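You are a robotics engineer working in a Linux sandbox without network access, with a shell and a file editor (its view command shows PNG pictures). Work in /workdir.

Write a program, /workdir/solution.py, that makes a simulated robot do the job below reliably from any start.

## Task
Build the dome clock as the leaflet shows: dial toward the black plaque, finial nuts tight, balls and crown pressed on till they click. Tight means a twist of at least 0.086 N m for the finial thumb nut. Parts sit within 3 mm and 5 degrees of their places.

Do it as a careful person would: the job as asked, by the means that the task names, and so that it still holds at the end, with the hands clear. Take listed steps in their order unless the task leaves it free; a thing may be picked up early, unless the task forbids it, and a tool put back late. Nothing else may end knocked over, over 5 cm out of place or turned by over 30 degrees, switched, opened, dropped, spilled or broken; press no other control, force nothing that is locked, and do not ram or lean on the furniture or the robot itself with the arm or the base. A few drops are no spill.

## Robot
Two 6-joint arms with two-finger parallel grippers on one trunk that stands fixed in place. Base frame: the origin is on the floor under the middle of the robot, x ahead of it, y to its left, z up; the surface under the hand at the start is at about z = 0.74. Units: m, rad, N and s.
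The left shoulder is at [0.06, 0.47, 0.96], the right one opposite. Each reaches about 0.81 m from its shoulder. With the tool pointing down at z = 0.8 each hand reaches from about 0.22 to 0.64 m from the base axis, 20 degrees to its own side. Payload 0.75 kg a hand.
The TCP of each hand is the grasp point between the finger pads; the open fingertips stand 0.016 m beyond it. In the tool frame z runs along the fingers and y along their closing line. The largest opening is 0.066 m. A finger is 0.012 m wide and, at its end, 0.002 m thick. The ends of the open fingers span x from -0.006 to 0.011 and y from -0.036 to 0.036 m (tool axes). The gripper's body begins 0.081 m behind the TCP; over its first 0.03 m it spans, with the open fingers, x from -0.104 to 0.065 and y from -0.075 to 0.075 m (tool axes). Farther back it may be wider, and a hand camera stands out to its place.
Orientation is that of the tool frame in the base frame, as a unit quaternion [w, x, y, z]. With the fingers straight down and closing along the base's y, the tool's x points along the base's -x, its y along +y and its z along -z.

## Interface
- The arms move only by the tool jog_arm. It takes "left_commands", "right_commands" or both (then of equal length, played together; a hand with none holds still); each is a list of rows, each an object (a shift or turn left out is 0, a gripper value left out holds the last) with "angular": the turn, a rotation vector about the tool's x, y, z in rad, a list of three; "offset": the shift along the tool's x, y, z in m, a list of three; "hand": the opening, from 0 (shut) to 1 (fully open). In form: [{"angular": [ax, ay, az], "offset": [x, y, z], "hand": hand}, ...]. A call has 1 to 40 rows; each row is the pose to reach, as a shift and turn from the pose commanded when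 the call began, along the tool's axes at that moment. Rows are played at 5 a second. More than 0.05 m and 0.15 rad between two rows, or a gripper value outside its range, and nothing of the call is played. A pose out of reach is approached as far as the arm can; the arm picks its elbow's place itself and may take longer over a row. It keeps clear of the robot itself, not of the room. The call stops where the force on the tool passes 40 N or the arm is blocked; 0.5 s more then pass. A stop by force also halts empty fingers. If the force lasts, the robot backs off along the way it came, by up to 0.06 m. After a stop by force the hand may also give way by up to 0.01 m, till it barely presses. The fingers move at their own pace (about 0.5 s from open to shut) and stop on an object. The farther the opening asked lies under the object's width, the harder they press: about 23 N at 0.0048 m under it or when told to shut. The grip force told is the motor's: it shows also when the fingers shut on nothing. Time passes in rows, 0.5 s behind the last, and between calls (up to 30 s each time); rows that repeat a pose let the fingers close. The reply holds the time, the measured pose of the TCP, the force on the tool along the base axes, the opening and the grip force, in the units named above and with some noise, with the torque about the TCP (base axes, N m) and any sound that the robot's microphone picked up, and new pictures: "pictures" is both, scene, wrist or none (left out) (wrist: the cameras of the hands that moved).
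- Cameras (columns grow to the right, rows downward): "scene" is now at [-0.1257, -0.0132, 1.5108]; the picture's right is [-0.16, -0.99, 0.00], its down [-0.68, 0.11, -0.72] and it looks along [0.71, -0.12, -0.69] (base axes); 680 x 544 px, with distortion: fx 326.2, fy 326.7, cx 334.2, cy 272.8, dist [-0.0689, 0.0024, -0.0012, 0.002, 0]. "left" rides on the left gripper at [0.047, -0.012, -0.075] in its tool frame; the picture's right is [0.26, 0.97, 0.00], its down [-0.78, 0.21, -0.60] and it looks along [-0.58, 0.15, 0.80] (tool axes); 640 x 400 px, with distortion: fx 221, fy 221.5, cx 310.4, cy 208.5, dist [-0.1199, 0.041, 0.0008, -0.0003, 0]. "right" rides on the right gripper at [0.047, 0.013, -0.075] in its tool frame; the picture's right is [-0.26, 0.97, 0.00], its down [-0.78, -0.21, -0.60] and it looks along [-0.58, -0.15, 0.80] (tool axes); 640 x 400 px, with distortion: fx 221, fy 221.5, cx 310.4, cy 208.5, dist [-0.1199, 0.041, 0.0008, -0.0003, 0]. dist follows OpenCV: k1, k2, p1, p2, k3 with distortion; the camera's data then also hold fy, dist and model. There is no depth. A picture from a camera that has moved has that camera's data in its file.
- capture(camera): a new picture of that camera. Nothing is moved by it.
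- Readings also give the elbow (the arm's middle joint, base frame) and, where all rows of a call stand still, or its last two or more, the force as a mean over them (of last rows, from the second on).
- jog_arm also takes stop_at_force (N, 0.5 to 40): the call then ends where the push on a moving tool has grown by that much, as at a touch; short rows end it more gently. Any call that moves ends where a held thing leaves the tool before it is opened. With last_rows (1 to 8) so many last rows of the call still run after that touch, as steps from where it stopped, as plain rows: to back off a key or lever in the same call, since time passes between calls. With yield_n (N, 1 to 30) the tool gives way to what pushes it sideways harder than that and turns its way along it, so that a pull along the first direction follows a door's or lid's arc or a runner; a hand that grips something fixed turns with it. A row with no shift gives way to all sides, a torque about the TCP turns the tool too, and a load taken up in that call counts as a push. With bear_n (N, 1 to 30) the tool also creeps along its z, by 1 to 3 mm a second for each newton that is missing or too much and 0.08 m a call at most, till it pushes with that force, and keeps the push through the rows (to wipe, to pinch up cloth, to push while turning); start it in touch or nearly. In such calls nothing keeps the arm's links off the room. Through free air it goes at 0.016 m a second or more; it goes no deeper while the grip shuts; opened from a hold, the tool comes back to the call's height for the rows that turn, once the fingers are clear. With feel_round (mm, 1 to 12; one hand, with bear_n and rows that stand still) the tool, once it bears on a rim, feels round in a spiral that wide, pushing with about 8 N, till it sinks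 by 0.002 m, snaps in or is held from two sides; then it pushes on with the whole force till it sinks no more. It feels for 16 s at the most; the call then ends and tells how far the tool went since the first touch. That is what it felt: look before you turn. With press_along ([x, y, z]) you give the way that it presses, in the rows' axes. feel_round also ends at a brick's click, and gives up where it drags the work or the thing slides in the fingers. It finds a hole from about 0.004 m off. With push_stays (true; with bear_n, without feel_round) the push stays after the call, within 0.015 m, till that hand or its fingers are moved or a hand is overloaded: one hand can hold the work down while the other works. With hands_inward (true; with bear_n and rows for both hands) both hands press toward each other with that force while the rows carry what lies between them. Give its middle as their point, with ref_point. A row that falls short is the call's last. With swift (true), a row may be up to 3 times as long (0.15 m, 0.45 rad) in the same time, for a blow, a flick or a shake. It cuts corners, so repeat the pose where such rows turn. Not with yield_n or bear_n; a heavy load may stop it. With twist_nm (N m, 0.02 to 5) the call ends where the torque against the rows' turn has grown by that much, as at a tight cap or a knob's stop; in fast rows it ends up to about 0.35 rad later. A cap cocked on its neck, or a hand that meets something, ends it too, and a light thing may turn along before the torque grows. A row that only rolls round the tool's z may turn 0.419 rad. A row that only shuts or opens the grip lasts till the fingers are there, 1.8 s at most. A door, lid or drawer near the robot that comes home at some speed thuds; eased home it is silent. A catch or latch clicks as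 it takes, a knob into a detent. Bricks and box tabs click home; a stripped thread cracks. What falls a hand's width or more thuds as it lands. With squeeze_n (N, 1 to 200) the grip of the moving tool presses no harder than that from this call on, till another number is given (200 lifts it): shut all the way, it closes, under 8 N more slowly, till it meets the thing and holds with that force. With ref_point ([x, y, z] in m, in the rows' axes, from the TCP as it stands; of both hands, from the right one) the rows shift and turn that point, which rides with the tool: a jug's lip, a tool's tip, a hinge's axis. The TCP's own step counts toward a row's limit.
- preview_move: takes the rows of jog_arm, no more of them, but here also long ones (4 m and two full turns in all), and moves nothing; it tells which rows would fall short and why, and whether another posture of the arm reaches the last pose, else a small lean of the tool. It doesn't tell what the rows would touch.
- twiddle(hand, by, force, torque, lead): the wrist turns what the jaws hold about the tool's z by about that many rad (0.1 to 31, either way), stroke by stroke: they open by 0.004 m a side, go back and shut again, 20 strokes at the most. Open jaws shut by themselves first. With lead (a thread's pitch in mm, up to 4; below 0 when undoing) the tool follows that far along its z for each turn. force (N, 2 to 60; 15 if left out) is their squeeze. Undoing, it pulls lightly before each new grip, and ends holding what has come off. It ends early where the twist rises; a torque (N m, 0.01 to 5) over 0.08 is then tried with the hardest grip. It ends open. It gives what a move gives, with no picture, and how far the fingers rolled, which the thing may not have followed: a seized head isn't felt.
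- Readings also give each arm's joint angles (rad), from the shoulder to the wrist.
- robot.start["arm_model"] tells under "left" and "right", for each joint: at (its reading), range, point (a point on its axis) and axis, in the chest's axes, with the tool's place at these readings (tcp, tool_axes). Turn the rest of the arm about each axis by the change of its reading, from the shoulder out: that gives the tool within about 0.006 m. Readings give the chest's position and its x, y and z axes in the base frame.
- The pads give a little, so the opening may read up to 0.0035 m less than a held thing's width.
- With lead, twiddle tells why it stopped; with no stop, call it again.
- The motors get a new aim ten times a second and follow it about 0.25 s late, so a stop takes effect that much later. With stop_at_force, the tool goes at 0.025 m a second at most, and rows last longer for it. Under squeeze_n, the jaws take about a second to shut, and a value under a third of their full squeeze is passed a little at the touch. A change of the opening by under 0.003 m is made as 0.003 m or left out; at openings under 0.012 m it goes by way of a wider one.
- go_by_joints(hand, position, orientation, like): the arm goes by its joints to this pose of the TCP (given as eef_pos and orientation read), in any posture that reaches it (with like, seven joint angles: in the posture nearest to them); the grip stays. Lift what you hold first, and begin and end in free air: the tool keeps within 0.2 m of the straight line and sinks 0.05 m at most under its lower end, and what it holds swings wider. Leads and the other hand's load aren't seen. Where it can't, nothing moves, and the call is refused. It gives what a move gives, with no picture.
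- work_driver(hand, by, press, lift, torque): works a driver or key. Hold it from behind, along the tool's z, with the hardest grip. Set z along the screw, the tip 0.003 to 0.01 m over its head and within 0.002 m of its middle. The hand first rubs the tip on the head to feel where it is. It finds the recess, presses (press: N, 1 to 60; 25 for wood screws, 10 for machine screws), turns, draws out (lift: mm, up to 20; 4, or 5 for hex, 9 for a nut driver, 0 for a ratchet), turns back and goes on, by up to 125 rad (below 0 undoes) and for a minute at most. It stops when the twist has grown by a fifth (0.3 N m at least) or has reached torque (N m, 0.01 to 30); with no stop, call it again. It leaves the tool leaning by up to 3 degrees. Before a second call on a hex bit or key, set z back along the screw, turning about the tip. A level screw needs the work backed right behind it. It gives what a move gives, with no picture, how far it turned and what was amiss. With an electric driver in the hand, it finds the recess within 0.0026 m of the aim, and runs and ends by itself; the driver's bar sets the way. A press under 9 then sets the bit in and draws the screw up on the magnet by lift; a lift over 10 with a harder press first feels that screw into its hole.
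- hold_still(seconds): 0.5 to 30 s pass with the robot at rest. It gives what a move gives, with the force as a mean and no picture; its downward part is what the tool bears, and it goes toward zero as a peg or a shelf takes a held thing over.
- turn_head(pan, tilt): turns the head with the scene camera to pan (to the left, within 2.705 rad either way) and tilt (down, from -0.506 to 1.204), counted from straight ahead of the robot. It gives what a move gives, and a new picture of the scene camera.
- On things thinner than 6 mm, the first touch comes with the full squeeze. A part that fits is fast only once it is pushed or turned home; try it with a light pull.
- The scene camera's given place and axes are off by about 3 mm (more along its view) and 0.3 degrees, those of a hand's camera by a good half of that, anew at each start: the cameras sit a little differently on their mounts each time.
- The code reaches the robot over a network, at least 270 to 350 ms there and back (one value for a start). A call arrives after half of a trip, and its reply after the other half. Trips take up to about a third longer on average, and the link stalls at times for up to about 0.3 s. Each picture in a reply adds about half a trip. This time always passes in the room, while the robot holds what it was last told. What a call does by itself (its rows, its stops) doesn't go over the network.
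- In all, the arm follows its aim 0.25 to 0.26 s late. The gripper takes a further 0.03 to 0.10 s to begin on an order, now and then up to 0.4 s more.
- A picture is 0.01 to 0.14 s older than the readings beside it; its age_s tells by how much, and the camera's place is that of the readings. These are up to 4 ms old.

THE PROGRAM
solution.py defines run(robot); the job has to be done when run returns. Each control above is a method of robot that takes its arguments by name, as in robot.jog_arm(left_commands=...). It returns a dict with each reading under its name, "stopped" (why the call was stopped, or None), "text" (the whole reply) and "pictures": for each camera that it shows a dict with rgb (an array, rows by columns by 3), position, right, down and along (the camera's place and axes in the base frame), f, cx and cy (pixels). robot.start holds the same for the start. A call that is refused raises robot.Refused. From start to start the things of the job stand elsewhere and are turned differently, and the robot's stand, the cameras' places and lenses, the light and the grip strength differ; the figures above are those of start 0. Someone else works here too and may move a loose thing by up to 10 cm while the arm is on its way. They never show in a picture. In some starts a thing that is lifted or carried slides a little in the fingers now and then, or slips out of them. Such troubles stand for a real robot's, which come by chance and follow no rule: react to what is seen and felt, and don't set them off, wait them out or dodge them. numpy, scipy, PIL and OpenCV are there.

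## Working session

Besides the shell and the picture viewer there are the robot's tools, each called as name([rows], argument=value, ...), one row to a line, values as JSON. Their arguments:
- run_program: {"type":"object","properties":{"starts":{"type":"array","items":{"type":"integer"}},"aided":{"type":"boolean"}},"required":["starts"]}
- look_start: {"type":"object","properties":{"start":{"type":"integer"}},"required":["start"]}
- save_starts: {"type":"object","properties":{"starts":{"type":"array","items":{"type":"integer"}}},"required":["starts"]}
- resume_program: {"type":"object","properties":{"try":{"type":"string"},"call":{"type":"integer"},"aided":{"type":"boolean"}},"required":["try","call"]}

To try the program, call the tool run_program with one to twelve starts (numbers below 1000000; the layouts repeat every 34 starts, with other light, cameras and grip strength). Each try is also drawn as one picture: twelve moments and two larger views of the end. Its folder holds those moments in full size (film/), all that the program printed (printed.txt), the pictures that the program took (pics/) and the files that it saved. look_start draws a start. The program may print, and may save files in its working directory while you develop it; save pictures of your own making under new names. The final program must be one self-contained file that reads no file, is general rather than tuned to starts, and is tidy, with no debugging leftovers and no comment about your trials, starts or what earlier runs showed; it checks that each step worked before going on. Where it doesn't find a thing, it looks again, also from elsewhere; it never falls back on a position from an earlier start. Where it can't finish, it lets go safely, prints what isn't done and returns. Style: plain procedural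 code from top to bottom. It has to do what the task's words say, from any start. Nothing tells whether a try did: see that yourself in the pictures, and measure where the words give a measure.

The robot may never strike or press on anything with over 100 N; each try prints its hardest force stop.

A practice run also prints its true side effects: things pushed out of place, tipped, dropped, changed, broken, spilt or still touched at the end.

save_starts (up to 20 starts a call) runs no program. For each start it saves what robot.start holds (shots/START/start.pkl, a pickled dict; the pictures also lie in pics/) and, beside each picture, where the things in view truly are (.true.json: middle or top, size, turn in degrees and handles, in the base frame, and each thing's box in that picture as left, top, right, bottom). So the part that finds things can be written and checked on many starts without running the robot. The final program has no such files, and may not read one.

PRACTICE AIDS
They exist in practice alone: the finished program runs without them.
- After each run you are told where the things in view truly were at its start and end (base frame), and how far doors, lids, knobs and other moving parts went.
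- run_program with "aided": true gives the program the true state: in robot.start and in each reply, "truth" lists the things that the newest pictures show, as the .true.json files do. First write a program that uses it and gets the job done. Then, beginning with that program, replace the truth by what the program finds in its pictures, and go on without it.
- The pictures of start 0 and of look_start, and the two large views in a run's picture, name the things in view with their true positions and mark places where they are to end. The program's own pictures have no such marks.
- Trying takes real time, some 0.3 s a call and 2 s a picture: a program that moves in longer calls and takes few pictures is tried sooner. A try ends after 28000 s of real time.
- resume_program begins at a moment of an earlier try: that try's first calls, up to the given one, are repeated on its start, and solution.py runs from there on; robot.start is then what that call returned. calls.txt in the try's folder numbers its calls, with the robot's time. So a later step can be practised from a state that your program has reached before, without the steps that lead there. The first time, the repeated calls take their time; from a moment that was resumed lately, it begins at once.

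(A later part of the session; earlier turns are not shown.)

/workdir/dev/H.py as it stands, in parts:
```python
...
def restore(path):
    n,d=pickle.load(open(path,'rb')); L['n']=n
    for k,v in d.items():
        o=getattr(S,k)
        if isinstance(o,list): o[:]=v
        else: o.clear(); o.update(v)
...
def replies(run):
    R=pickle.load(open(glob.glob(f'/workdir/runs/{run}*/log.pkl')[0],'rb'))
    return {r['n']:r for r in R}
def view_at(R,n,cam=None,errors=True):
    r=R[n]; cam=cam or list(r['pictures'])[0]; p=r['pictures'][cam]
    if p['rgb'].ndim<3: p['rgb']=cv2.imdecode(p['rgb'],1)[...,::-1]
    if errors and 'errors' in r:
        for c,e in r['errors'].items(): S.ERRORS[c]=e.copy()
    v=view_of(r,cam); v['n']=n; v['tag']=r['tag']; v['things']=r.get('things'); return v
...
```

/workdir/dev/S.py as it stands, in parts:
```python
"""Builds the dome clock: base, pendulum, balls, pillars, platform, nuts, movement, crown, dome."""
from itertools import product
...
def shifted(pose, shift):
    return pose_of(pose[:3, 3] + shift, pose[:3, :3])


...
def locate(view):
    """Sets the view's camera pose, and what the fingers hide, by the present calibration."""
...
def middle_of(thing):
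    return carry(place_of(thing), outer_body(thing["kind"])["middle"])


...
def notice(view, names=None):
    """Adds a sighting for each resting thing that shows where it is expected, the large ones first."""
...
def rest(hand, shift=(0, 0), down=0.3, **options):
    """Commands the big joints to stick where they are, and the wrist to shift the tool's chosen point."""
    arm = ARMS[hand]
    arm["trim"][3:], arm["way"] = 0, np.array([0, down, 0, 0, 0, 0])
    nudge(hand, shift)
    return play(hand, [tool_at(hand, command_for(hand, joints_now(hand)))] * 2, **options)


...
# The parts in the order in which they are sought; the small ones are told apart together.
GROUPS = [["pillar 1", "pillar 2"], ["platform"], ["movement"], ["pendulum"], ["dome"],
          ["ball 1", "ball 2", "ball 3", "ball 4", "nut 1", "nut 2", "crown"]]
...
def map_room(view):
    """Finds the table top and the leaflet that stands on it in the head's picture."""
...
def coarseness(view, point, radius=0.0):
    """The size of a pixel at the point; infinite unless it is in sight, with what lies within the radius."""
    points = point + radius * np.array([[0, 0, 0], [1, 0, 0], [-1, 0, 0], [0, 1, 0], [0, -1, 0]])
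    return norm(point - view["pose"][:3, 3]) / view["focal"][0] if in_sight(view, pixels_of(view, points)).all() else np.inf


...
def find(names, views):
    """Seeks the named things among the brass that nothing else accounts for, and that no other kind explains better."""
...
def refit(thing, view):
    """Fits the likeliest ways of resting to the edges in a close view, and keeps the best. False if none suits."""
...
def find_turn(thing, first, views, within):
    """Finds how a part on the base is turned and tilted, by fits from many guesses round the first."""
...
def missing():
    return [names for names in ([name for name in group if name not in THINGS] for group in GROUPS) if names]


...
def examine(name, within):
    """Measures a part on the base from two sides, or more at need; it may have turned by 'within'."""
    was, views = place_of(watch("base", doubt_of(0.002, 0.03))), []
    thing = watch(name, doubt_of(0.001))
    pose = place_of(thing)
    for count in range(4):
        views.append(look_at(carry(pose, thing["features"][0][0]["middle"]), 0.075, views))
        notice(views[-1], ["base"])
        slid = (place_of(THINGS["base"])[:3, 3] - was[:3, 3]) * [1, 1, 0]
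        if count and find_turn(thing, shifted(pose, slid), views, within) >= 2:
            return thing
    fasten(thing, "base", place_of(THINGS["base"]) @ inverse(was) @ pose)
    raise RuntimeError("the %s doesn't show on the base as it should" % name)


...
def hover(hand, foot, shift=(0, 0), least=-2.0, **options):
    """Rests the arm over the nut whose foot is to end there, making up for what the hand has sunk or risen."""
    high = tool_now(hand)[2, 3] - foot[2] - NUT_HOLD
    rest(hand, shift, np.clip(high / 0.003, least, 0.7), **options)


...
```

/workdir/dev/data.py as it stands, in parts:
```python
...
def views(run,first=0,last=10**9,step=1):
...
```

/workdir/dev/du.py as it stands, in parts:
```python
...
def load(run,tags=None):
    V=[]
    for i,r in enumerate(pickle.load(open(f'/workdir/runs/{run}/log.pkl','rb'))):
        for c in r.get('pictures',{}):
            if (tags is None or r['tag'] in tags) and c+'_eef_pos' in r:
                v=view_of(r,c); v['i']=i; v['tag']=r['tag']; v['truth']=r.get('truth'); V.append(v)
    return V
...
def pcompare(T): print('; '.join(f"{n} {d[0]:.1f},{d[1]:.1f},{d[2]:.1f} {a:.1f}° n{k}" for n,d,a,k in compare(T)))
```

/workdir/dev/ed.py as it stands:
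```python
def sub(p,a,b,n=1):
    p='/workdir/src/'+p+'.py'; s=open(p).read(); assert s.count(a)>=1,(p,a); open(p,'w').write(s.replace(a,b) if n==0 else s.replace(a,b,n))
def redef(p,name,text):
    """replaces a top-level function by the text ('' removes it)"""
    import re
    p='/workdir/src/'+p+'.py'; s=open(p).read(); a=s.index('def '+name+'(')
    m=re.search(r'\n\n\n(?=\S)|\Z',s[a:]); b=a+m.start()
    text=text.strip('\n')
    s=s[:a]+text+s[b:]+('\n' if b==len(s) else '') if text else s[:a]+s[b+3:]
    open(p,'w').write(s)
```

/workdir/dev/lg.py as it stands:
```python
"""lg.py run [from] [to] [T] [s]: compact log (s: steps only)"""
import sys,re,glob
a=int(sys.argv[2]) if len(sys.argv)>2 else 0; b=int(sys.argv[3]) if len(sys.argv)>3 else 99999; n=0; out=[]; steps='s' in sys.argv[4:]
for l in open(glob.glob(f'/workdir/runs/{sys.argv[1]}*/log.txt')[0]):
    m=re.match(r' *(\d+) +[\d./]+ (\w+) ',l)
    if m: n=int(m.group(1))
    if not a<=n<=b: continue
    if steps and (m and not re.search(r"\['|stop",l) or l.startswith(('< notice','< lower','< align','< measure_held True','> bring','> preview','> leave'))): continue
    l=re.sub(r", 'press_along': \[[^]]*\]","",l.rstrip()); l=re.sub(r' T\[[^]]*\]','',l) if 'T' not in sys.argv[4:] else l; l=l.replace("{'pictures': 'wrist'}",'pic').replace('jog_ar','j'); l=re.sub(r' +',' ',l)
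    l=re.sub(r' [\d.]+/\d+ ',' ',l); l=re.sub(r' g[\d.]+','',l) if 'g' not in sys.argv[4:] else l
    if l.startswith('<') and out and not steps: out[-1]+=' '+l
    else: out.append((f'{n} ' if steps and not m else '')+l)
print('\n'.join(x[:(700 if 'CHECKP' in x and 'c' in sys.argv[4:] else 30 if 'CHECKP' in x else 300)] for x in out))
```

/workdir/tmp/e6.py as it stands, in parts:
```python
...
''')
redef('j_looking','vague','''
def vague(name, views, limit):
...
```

```bash
cd /workdir; cat dev/data.py; cat tmp/id.py | head -40; python dev/lg.py 037_start287 690 800 | cut -c1-170
```

```text
"""iterate logged views with the believed world rebuilt"""
from H import *
def rebuild(v,spread=0.001):
    THINGS.clear(); STAYS.clear(); LOST.clear()
    for name,(k,w,p) in v['things'].items():
        t=put(name,p,doubt_of(spread,0.015 if KINDS[k]['turns'] or not upright(p) else 0.002))
        if w in HANDS: t.update(where=w,in_hand=inverse(v['tool'])@p if v['camera']==w else np.eye(4)); 
        elif w!='loose': t['where']='built'; t['was']=w
    for name,t in list(THINGS.items()):
        if t['where'] in HANDS and t['where']!=v['camera']: del THINGS[name]
        elif t['where']=='built': t.update(host='base',mount=inverse(THINGS['base']['stay']['pose'])@t['stay']['pose'])
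    THINGS['base']['where']='loose' if 'base' in THINGS else None
def views(run,first=0,last=10**9,step=1):
    R=replies(run); k=0
    for n in sorted(R):
        r=R[n]
        if first<=n<=last and r.get('pictures') and r.get('things') and 'base' in r['things']:
            k+=1
            if k%step: continue
            v=view_at(R,n); v['truth']=r.get('truth'); S.NOW['reply']=r
            yield v
            r['pictures']=None
import sys; sys.path.insert(0,'/workdir/dev')
from data import *
run=sys.argv[1]
V=list(views(run,1,62)); restore(glob.glob(f'/workdir/runs/{run}*/ck_0.pkl')[0])
for v in V: locate(v)
spots=[middle_of(t)[:2] for t in THINGS.values() if t['kind'] in('nut','crown')]
for n in [n for n,t in THINGS.items() if t['kind'] in('nut','crown','ball')]: del THINGS[n]
C=[without_others(v,glass=True) for v in V]
ims=[];lab=[]
for s in spots:
    p=np.r_[s,.748]; z=np.array([coarseness(v,p) for v in C]); print(np.round(s,3),{k:round(rests_at(C,k,s)[0][0],2) for k in('nut','crown','ball')})
    for i in np.argsort(z)[:4]:
        R={k:rests_at([C[i]],k,s)[0] for k in('nut','crown','ball')}
        print('   ',V[i]['n'],'%.2f'%(z[i]*1e3),{k:round(r[0],2) for k,r in R.items()})
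        ims.append(show(V[i],p,.025,(),240,gain=1.3)); lab.append(V[i]['n'])
sheet(ims,4,'tmp/v.png',lab)
 690 j2 L [296.8 29.8 864.3] F[-1.5, 2.5, -0.4] w25.9
 691 j2 L [297. 30. 864.4] F[-2.0, 2.2, -0.3] w15.0
 692 j2 L [297. 29.9 864.3] F[-2.9, 4.6, 0.6] w15.0
 693 j4 L [297.9 29.7 864.2] F[-1.8, 2.4, 0.9] w15.0 {'twist_nm': 0.2}
 694 j4 L [297.7 28.8 864.1] F[-0.5, 2.1, 2.9] w14.7 {'twist_nm': 0.2}
 695 j4 L [296.8 29. 863.9] F[-1.3, 0.3, 3.0] w15.0 {'twist_nm': 0.2}
 696 j4 L [296.8 29.6 864. ] F[-0.8, 2.7, 2.7] w14.7 {'twist_nm': 0.2}
 697 j2 L [297. 28.7 865.1] F[-2.6, 4.2, 0.2] w25.9
 698 j13 L [297.5 27.9 864.2] F[0.7, -0.9, -0.1] w25.9
 699 j2 L [296.7 30.4 863.9] F[-1.9, 2.1, -0.8] w25.9
 700 j2 L [297.1 30.6 863.9] F[-2.5, 4.2, -0.5] w15.0
 701 j2 L [297.2 30.5 863.9] F[-1.3, 2.2, 1.6] w15.0
 702 j4 L [298.2 29.7 863.8] F[-0.9, 3.3, -1.0] w15.4 {'twist_nm': 0.2}
 703 j4 L [297.6 29. 863.7] F[-2.3, 3.2, 0.3] w15.0 {'twist_nm': 0.2}
 704 j4 L [297.1 28.7 863.8] F[-0.6, 1.4, 0.9] w15.0 {'twist_nm': 0.2}
 705 j4 L [296.9 30.2 863.6] F[-1.6, 4.1, -0.8] w15.0 {'twist_nm': 0.2}
 706 j2 L [297.5 29.4 863.7] F[-0.1, 0.7, -0.2] w26.2
 707 j13 L [297.5 27.8 864.7] F[-0.2, -1.1, 1.2] w26.2
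 708 j2 L [297. 30.4 864.6] F[-1.5, 3.5, 0.2] w26.2
 709 j2 L [297.4 30.6 864.6] F[-1.9, 3.7, -0.3] w14.3
 710 j2 L [297.4 30.6 864.6] F[-3.1, 4.4, 0.5] w14.3
 711 j4 L [298.1 30. 864.6] F[-2.6, 4.6, 0.1] w14.7 {'twist_nm': 0.2}
 712 j4 L [297.8 29.1 864.6] F[-1.0, 0.8, 2.3] w14.3 {'twist_nm': 0.2}
 713 j4 L [297.1 29.3 864.5] F[-0.7, 2.1, 2.8] w14.7 {'twist_nm': 0.2}
 714 j4 L [297.2 29.8 864.3] F[-1.0, 4.7, 1.6] w14.3 {'twist_nm': 0.2}
 715 j2 L [297.8 29.3 865.1] F[-1.9, 4.4, 0.1] w26.2
 716 j13 L [298. 28.3 864.7] F[-0.1, 0.0, 0.8] w26.2
 717 j2 L [297.7 29.8 865.3] F[-2.8, 3.2, -0.9] w26.2
 718 j2 L [297.6 29.7 865.3] F[-1.7, 3.7, 0.7] w15.0
 719 j2 L [297.6 29.7 865.3] F[-3.1, 5.4, 1.7] w15.0
 720 j4 L [297.7 29.6 865.2] F[-2.3, 4.9, 1.3] w15.0 {'twist_nm': 0.2}
 721 j4 L [297.8 29.3 865.3] F[-2.5, 3.6, 0.8] w14.7 {'twist_nm': 0.2}
 722 j4 L [297.3 29. 865.1] F[-3.8, 5.6, 0.6] w14.7 {'twist_nm': 0.2}
 723 j4 L [300.2 28.3 864.9] F[0.3, 0.8, 0.3] w14.3 {'twist_nm': 0.2}
 724 j2 L [300.3 27.9 864.3] F[-2.0, 4.1, 0.6] w26.2
 725 j13 L [300.5 27.2 865.1] F[-2.1, 3.6, -0.9] w26.2
 726 j2 L [298.7 29.6 865.4] F[-2.0, 4.3, 0.2] w26.2
 727 j2 L [298.7 29.6 865.4] F[-2.7, 3.1, 0.2] w26.2
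 728 j2 L [298.7 29.5 865.4] F[-2.1, 2.7, 0.9] w26.2
 729 j2 L [298.7 29.4 865.3] F[-1.9, 3.5, 0.2] w26.2
 730 j2 L [297.7 29.5 865.2] F[-2.0, 4.9, 2.1] w15.0
 731 j2 L [297.7 29.5 865.3] F[-3.8, 5.6, 1.5] w15.0
 732 j4 L [290.4 26.5 865.7] F[1.0, -1.2, -0.4] w0.0 {'twist_nm': 0.2} stopped in row 4 (left hand): the held thing left the tool; the commanded pose is now the measured 
 733 j2 L [291.3 25.7 866.6] F[-0.4, 0.1, -2.1] w25.9
 734 j2 L [299.8 26.5 868.5] F[1.0, -0.7, -1.4] w25.9
 735 j2 L [299.2 27. 870.1] F[0.3, 0.1, -0.9] w25.9
 736 j2 L [299.3 27. 870.5] F[0.1, -0.2, -1.9] w25.9
 737 j2 L [299.4 27.1 870.7] F[-0.4, 0.3, -1.9] w25.9
 738 j2 L [299.7 28.7 875. ] F[-2.6, 5.5, 0.5] w8.4
!! 738 At the nuts: the fingers have lost the nut.
> stand_back
 739 j2 L [299.7 28.7 875.2] F[-1.1, 3.0, -4.4] w8.4
 740 j2 L [300.8 27.1 877.4] F[0.3, 0.9, -2.7] w17.1
 741 j4 L [302.4 23.9 897.6] F[0.4, -1.0, -1.8] w17.1
 742 j3 L [302. 23.9 926.7] F[0.5, -0.7, -2.2] w17.1
> take_stock
 743 go_by_0 L [ 209.1 456. 1113.6] F[1.0, -2.0, 1.4] w17.1
 744 turn_h0 {'pan': 0.0, 'tilt': 0.85} < notice board base movement block dome crown nut1 < notice board base movement block dome crown nut1
> settle_base 1.0472
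 745 j2 L [ 208.8 456.1 1112.6] F[1.3, 0.8, 1.2] w65.8
 746 go_by_0 L [284.9 1.8 911.8] F[-1.6, 4.7, 0.1] w65.8
 747 j1 L [285.1 1.4 911.7] F[-2.0, 3.5, 0.1] w65.8 pic
 748 go_by_0 L [303.5 11. 911.9] F[1.9, -5.0, 0.0] w65.8
 749 go_by_0 L [352.9 35.1 910.8] F[-4.1, 2.9, 0.2] w65.8
 750 go_by_0 L [370.5 43.7 874.9] F[-5.0, 3.4, 1.8] w65.8
 751 j1 L [370.8 43.3 875.3] F[-3.9, 2.0, 1.6] w65.8 pic
 752 go_by_0 L [ 209.4 455.3 1113.7] F[2.5, -0.6, 1.6] w65.8
 753 go_by_0 R [ 348.3 -59.6 1112.2] F[-5.6, -5.1, -3.7] w65.8
 754 go_by_0 R [348.6 -60. 895.5] F[4.4, 5.1, -1.3] w65.8
 755 j1 R [348.7 -60.4 895.5] F[4.3, 4.4, -0.6] w65.8 pic
 756 go_by_0 R [332.5 -62.9 896.7] F[4.8, 3.2, -1.5] w65.8
 757 go_by_0 R [282.6 -70.8 896.9] F[2.6, 2.7, -1.1] w65.8
 758 go_by_0 R [266.1 -74.4 896.6] F[2.8, 3.8, -1.2] w65.8
 759 j1 R [266.2 -74.5 896.6] F[2.1, 3.2, 0.1] w65.8 pic < notice base movement block dome crown nut1 < notice base block crown < notice board base movement < notice boar
> examine platform 1.0472
 760 go_by_0 R [278. -51.2 904.1] F[-2.1, -3.4, -0.5] w65.8
 761 j1 R [278.2 -50.8 904.2] F[-2.3, -2.9, -0.1] w65.8 pic < notice base
 762 go_by_0 R [ 209.4 -456. 1113.7] F[1.5, 1.3, 3.1] w65.8
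 763 go_by_0 L [298.1 -5.3 913.7] F[-2.7, 3.5, -0.8] w65.8
 764 j1 L [298.3 -5.6 913.8] F[-3.3, 4.4, 0.2] w65.8 pic < notice base < notice platform < notice platform < find_turn 2 [297.9 -17.7 838.5]y84.9t0.0 < examine [297.9 -17
> search [1]
 765 go_by_0 L [305.9 44.2 924.3] F[2.5, -4.5, -0.2] w65.8
 766 j1 L [305.5 44.6 924. ] F[2.7, -4.3, 0.0] w65.8 pic < sits True
> tighten nut 2
 767 go_by_0 L [301.9 30.9 946.2] F[-2.5, 4.7, -0.6] w65.8
 768 j1 L [302.1 30.9 946.4] F[-1.9, 4.1, -1.0] w65.8 pic < notice base movement block dome crown nut1
 769 j2 L [302.2 29.8 946.2] F[-0.7, 2.0, -1.1] w27.6
 770 j4 L [301.5 29.6 900.1] F[-0.8, 1.2, 1.8] w27.6
 771 j1 L [301.5 29.7 899.9] F[0.7, 0.1, 1.6] w27.6 pic < notice base movement crown nut1
 772 j2 L [301. 30. 885.3] F[0.9, -0.3, 2.1] w27.6
 773 j3 L [301.2 30.7 877.4] F[0.1, -0.4, 0.8] w27.6
 774 j3 L [301.2 31.1 871.7] F[-0.6, 0.1, 2.4] w27.6
 775 j2 L [301.2 31. 867.6] F[-1.4, -0.6, 1.1] w27.6 < lower True miss [ 0.6 -0.6 -1.3]
 776 j2 L [301.6 31.3 867.4] F[-1.4, 0.6, 3.8] w14.7
 777 j2 L [301.6 31.3 867.4] F[-2.2, 1.3, 0.3] w14.7
 778 j4 L [302. 35.1 867.4] F[-1.8, 4.0, 0.8] w14.3 {'twist_nm': 0.2} stopped in row 3 (left hand): the torque grew by the amount asked; the commanded pose is now the mea
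 779 j2 L [302.6 33.2 868.3] F[0.6, 0.0, -1.4] w26.2
 780 j1 L [303.3 32.3 868.6] F[1.1, -1.7, -1.7] w26.2
 781 j2 L [302.6 29.3 869.7] F[1.1, -0.7, -2.1] w26.2
 782 j2 L [302.2 28.6 870.3] F[-1.0, 0.3, -1.0] w26.2
 783 j2 L [303.3 28. 870.8] F[0.9, -1.7, -1.8] w26.2
 784 j2 L [303. 28.4 871.3] F[-0.3, -0.6, -1.0] w26.2
 785 j2 L [301.9 27.5 874.4] F[-1.0, 1.1, -0.3] w8.0
!! 785 At the nuts: the fingers have lost the nut.
> stand_back
 786 j2 L [302. 27.5 874.4] F[0.8, -0.6, -1.8] w8.0
 787 j2 L [302.9 26.6 875.4] F[2.0, -1.8, -1.9] w17.1
 788 j4 L [304.6 22.8 898.1] F[0.0, -0.4, -1.5] w17.1
 789 j3 L [304.6 22.6 926.7] F[0.9, -0.7, -2.8] w17.1
> take_stock
 790 go_by_0 L [ 209.7 456.3 1113.5] F[1.6, -1.4, 2.1] w17.1
 791 turn_h0 {'pan': 0.0, 'tilt': 0.85} < notice board base movement block dome crown nut1 < notice board base movement block dome crown nut1
> settle_base 1.0472
 792 j2 L [ 209.1 456.4 1112.6] F[1.0, -0.8, 1.0] w65.5
 793 go_by_0 L [285.2 2.5 911.8] F[-1.9, 3.2, -0.1] w65.5
 794 j1 L [285.4 2.1 911.8] F[-1.5, 4.4, 0.3] w65.5 pic
 795 go_by_0 L [303.8 11.1 912.1] F[2.5, -4.1, -0.6] w65.5
 796 go_by_0 L [354. 35.7 910.6] F[-4.8, 3.5, 0.7] w65.5
 797 go_by_0 L [371.5 44.3 874.9] F[-3.6, 2.6, -0.4] w65.5
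 798 j1 L [371.5 43.9 874.9] F[-2.8, 2.2, 0.8] w65.5 pic
 799 go_by_0 L [ 209.2 455.6 1113.4] F[1.1, -0.3, 1.2] w65.5
 800 go_by_0 R [ 348.6 -59.4 1111.3] F[-5.1, -5.6, -3.5] w65.8
```

```bash
cd /workdir; cat > tmp/e10.py <<'E'
import sys; sys.path.insert(0,'/workdir/dev')
from ed import *
sub('l_steps','''    rest(hand, shift, np.clip(high / 0.003, least, 0.7), **options)''','''    rest(hand, shift, np.interp(high, [0.003 * least, 0.002, 0.003, 0.006], [least, 0.7, 0.7, 1.5]), **options)''')
E
python tmp/e10.py; python dev/lg.py 037_start286 615 670 | cut -c1-230 | grep -v "^ *[0-9]* j[0-9]* [LR] [^<]*$"
```

```text
 615 j2 L [561.5 366.3 769.7] F[0.5, -1.1, 1.5] w40.1 < lower True miss [-0.4 -0.4 -0.1]
 619 j1 L [560.4 367. 845.2] F[-0.1, -0.8, -3.5] w27.1 pic < measure_held True [ 4.4 0.3 10.2]y179.9t164.4
> bring platform <l c0.7 lean15 lean15> [301.7 1.7 838.3]y83.3t0.0
 620 go_by_0 L [526. 371. 937.2] F[4.1, -1.4, -0.8] w27.1
 621 go_by_0 L [ 279.2 47.5 1008.6] F[2.3, -3.4, -1.2] w27.1
 622 go_by_0 L [301.4 10.8 915.2] F[-2.8, 4.6, -0.5] w27.1
 623 j1 L [301.7 10. 915.3] F[-2.1, 3.0, -0.7] w27.1 pic < notice base nut2 < measure_held True [ 3.9 0.3 11.3]y179.9t164.6
 625 j1 L [303.4 10.4 884.4] F[-0.7, 0.3, 0.4] w27.1 pic < notice base nut2 < measure_held True [ 3.9 0.3 12.4]y179.8t163.9
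> let_down left [302.7 8.9 849.2]y-96.9t163.9 0.0150 0.0000
 628 j2 L [302.5 9.1 867.9] F[-0.4, 0.3, 0.2] w27.1 < lower True miss [ 0.2 -0.3 -18.7]
 632 j2 L [303.2 8.7 852.7] F[-1.1, 2.0, 2.8] w27.1 < lower True miss [-0.5 0.1 -3.5]
 634 j3 L [303.1 8.3 851.8] F[0.2, 1.1, 6.7] w27.1 < let_down True miss [-0.4 0.5 -2.6] short 0.0 q3 1.47
> leave <l c0.7 lean15 lean15>
> examine platform 0.2094
 639 go_by_0 L [304.1 15.6 913.7] F[-2.9, 5.2, 0.5] w66.0
 640 j1 L [304.3 15.7 913.6] F[-1.9, 4.9, 0.2] w66.0 pic < notice base
 641 go_by_0 L [249.2 -16.4 891.7] F[0.2, 6.1, 0.6] w66.0
 642 j1 L [249.4 -16.8 891.7] F[0.4, 5.6, 0.3] w66.0 pic < notice base < notice platform < notice < find_turn 1 [302.3 2. 838.3]y82.6t0.0
 643 go_by_0 L [282.6 34. 905.5] F[1.9, -4.1, -0.2] w66.0
 644 j1 L [282.3 34.5 905.1] F[1.1, -3.4, -1.3] w66.0 pic < notice base < notice platform < notice < notice < find_turn 1 [302.3 2. 838.3]y82.6t0.0
 645 go_by_0 L [341.8 37.1 891.8] F[-4.3, 3.3, 0.6] w66.0
 646 j1 L [341.8 36.9 892. ] F[-3.9, 4.5, 0.9] w66.0 pic < notice base < notice platform < notice < notice < notice < find_turn 1 [302.3 2. 838.3]y82.6t0.0
!! 646 At the platform: the platform doesn't show on the base as it should.
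> stand_back
> take_stock
 650 go_by_0 L [ 209.6 449. 1115.1] F[0.9, -0.6, 1.4] w66.0
 651 turn_h0 {'pan': 0.0, 'tilt': 0.85} < notice board base movement block dome crown nut1 nut2 < notice board base movement block dome crown nut1 nut2
> settle_base 1.0472
 652 go_by_0 L [288.1 22.1 911.5] F[-1.4, 4.4, 0.2] w66.0
 654 go_by_0 L [373.3 62.4 910.6] F[-3.7, 2.2, -0.6] w66.0
 655 go_by_0 L [373.6 62. 876.1] F[0.4, -0.1, 1.0] w66.0
 657 go_by_0 L [ 209.5 449. 1115.3] F[1.2, 0.3, 2.5] w66.0
 658 go_by_0 R [351. -40.6 895.9] F[-3.3, -3.0, 0.6] w66.0
 660 go_by_0 R [350.5 -40.8 946.4] F[0.1, -0.8, -1.0] w66.0
 661 go_by_0 R [251.4 -39.9 946.9] F[1.6, 3.9, -0.4] w66.0
 662 go_by_0 R [251.3 -40.4 897.7] F[0.4, 0.6, 1.5] w66.0
 663 j1 R [251.6 -40.5 897.1] F[0.0, 0.7, 1.9] w66.0 pic < notice base movement block dome nut1 < notice base movement block nut1 nut2 < notice board base < notice board base nut1 nut2
> examine platform 1.0472
 664 go_by_0 R [292.4 -7.7 913.9] F[-2.5, -4.3, -0.2] w66.0
 665 j1 R [292.1 -7.6 913.8] F[-3.0, -4.2, -1.7] w66.0 pic < notice base
 666 go_by_0 R [ 210.4 -453.4 1115.7] F[1.0, 0.1, 1.2] w66.0
 667 go_by_0 L [306.8 39.4 904.5] F[-2.3, 3.1, 1.2] w66.0
 668 j1 L [307. 39. 904.6] F[-3.1, 2.6, 1.3] w66.0 pic < notice base < notice platform < notice platform < find_turn 2 [303.2 2. 838.8]y84.8t0.1 < examine [303.2 2. 838.8]y84.8t0.1
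> search [1]
> examine platform 0.2094
 669 go_by_0 L [304. 15.4 913.9] F[-1.9, 4.5, -0.6] w66.0
 670 j1 L [304.4 15. 913.9] F[-3.0, 5.4, -1.7] w66.0 pic < notice base
```

```bash
cd /workdir; python - <<'E'
import sys; sys.path.insert(0,'/workdir/dev')
from ed import *
sub('j_looking','find_turn(thing, shifted(pose, slid), views, within) >= 2','find_turn(thing, shifted(pose, slid), views[::-1], within) >= 2')
E
cat > tmp/f9.py <<'E'
import sys; sys.path.insert(0,'/workdir/dev')
from data import *
for run in sys.argv[1:]:
    R=replies(run); n0=pickle.load(open(glob.glob(f'/workdir/runs/{run}*/ck_0.pkl')[0],'rb'))[0]
    T=[r['truth'] for r in R.values() if r.get('truth') and r['n']<=n0]
    T=list({t['name']+str(np.round(t['centre'],1)):t for x in T for t in x}.values())
    sc=[n for n in sorted(R) if 'scene' in (R[n].get('pictures') or {}) and n>0][0]
    head=view_at(R,sc,'scene'); 
    V=list(views(run,1,n0)); restore(glob.glob(f'/workdir/runs/{run}*/ck_0.pkl')[0]); locate(head); map_room(head)
    for v in V: v['seen']=[]
    t0=time.time()
    for g in GROUPS: find(g,[head]+V)
    print(run,len(V),'%.0fs'%(time.time()-t0),missing()); pcompare(T)
    for name in ('nut 1','nut 2','crown','ball 1','pendulum','pillar 1'):
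        if name in THINGS:
            v=min(V,key=lambda v:coarseness(v,middle_of(THINGS[name]),.018)); v['seen']=notice(v); print(name,'%.2f'%(1e3*coarseness(v,middle_of(THINGS[name]))),refit(THINGS[name],v),end='; ')
    print()
E
cd dev; python -c "import du,H"; cd ..; python tmp/f9.py 037_start281 037_start288 & python tmp/f9.py 037_start280 037_start284 > tmp/d1.txt 2>&1; wait; cat tmp/d1.txt
```

```text
037_start281 20 27s []
base 1.7,-1.0,0.7 -179.2° n12; board 1.0,-0.6,-0.0 -0.1° n0; block 1.6,-2.3,0.3 0.1° n9; pillar 1 1.5,-0.5,-0.4 0.0° n13; pillar 2 0.5,-0.7,-0.0 0.1° n11; platform 1.7,-0.8,-0.0 -0.9° n13; movement 1.7,-1.5,0.0 1.6° n11; pendulum 0.3,-0.7,-0.0 1.0° n12; dome 1.9,-2.0,-0.3 0.0° n6; ball 1 1.4,-1.2,0.2 0.0° n7; ball 2 1.3,-0.7,-0.2 0.0° n12; ball 3 1.9,-0.7,0.0 0.0° n10; ball 4 1.2,-1.2,0.1 0.0° n6; nut 1 1.5,-1.5,0.0 1.8° n11; nut 2 1.6,-1.8,-0.1 0.4° n9; crown 2.5,-2.1,0.0 0.5° n6
nut 1 0.78 True; nut 2 0.76 True; crown 0.76 True; ball 1 0.77 True; pendulum 0.78 True; pillar 1 1.15 True; 
037_start288 20 28s []
base 9.6,3.1,0.8 0.3° n14; board 9.5,4.0,-0.0 0.3° n0; block 9.2,2.3,-0.1 -0.2° n7; pillar 1 8.9,3.6,-0.1 0.0° n7; pillar 2 11.6,59.7,-0.2 0.1° n8; platform 8.7,3.7,0.1 -0.0° n10; movement 8.8,2.8,0.1 -0.1° n10; pendulum 8.9,3.7,0.1 -0.7° n8; dome 8.6,2.7,-0.1 0.0° n6; ball 1 9.4,3.8,0.1 0.0° n7; ball 2 8.8,3.1,-0.2 0.0° n7; ball 3 9.8,3.9,-0.1 0.0° n13; ball 4 9.2,4.0,0.1 0.0° n10; nut 1 9.4,2.8,-0.1 0.8° n12; nut 2 -102.9,192.0,0.0 126.0° n0; crown 9.1,3.2,-0.0 1.9° n9
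nut 1 0.77 True; nut 2 0.83 False; crown 0.77 True; ball 1 0.78 True; pendulum 1.61 False; pillar 1 0.78 True; 
037_start280 20 26s []
base 2.9,2.4,0.7 0.2° n13; board 1.5,2.5,-0.0 0.2° n0; block 2.5,1.8,0.1 0.2° n9; pillar 1 0.8,2.9,-0.1 0.1° n8; pillar 2 0.9,2.7,-0.1 0.1° n8; platform 0.4,3.1,0.1 0.1° n11; movement 2.2,2.2,-0.1 0.2° n12; pendulum 0.6,3.1,-0.1 -0.1° n10; dome 2.7,2.6,-0.3 0.1° n6; ball 1 1.7,3.5,0.2 0.0° n10; ball 2 1.0,2.3,-0.0 0.0° n5; ball 3 1.8,2.5,0.1 0.0° n8; ball 4 2.0,2.5,-0.2 0.0° n8; nut 1 3.1,1.8,-0.0 3.4° n4; nut 2 4.2,2.5,-0.2 0.1° n9; crown 2.8,2.6,0.1 2.7° n7
nut 1 1.87 True; nut 2 0.79 True; crown 0.79 True; ball 1 0.77 True; pendulum 0.77 True; pillar 1 0.83 True; 
037_start284 20 25s []
base 6.0,0.2,1.4 179.7° n12; board 5.5,1.2,-0.2 0.3° n0; block 5.4,-0.1,0.1 -0.4° n5; pillar 1 5.0,0.6,-0.0 0.1° n9; pillar 2 5.3,1.1,0.1 0.1° n9; platform 5.1,0.5,0.1 0.2° n11; movement 5.7,-0.3,-0.1 0.5° n10; pendulum 5.1,0.9,-0.2 0.7° n11; dome 4.7,0.7,-0.2 0.0° n6; ball 1 5.6,1.2,0.1 0.0° n12; ball 2 4.5,1.2,-0.0 0.0° n8; ball 3 4.8,1.1,0.0 0.0° n8; ball 4 5.6,0.4,-0.3 0.0° n6; nut 1 5.4,0.6,-0.3 3.0° n9; nut 2 48.9,28.8,-0.0 37.3° n10; crown 5.3,-0.7,-0.2 2.0° n6
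nut 1 0.78 True; nut 2 0.90 True; crown 0.78 True; ball 1 0.80 True; pendulum 0.63 True; pillar 1 0.63 True; 
```

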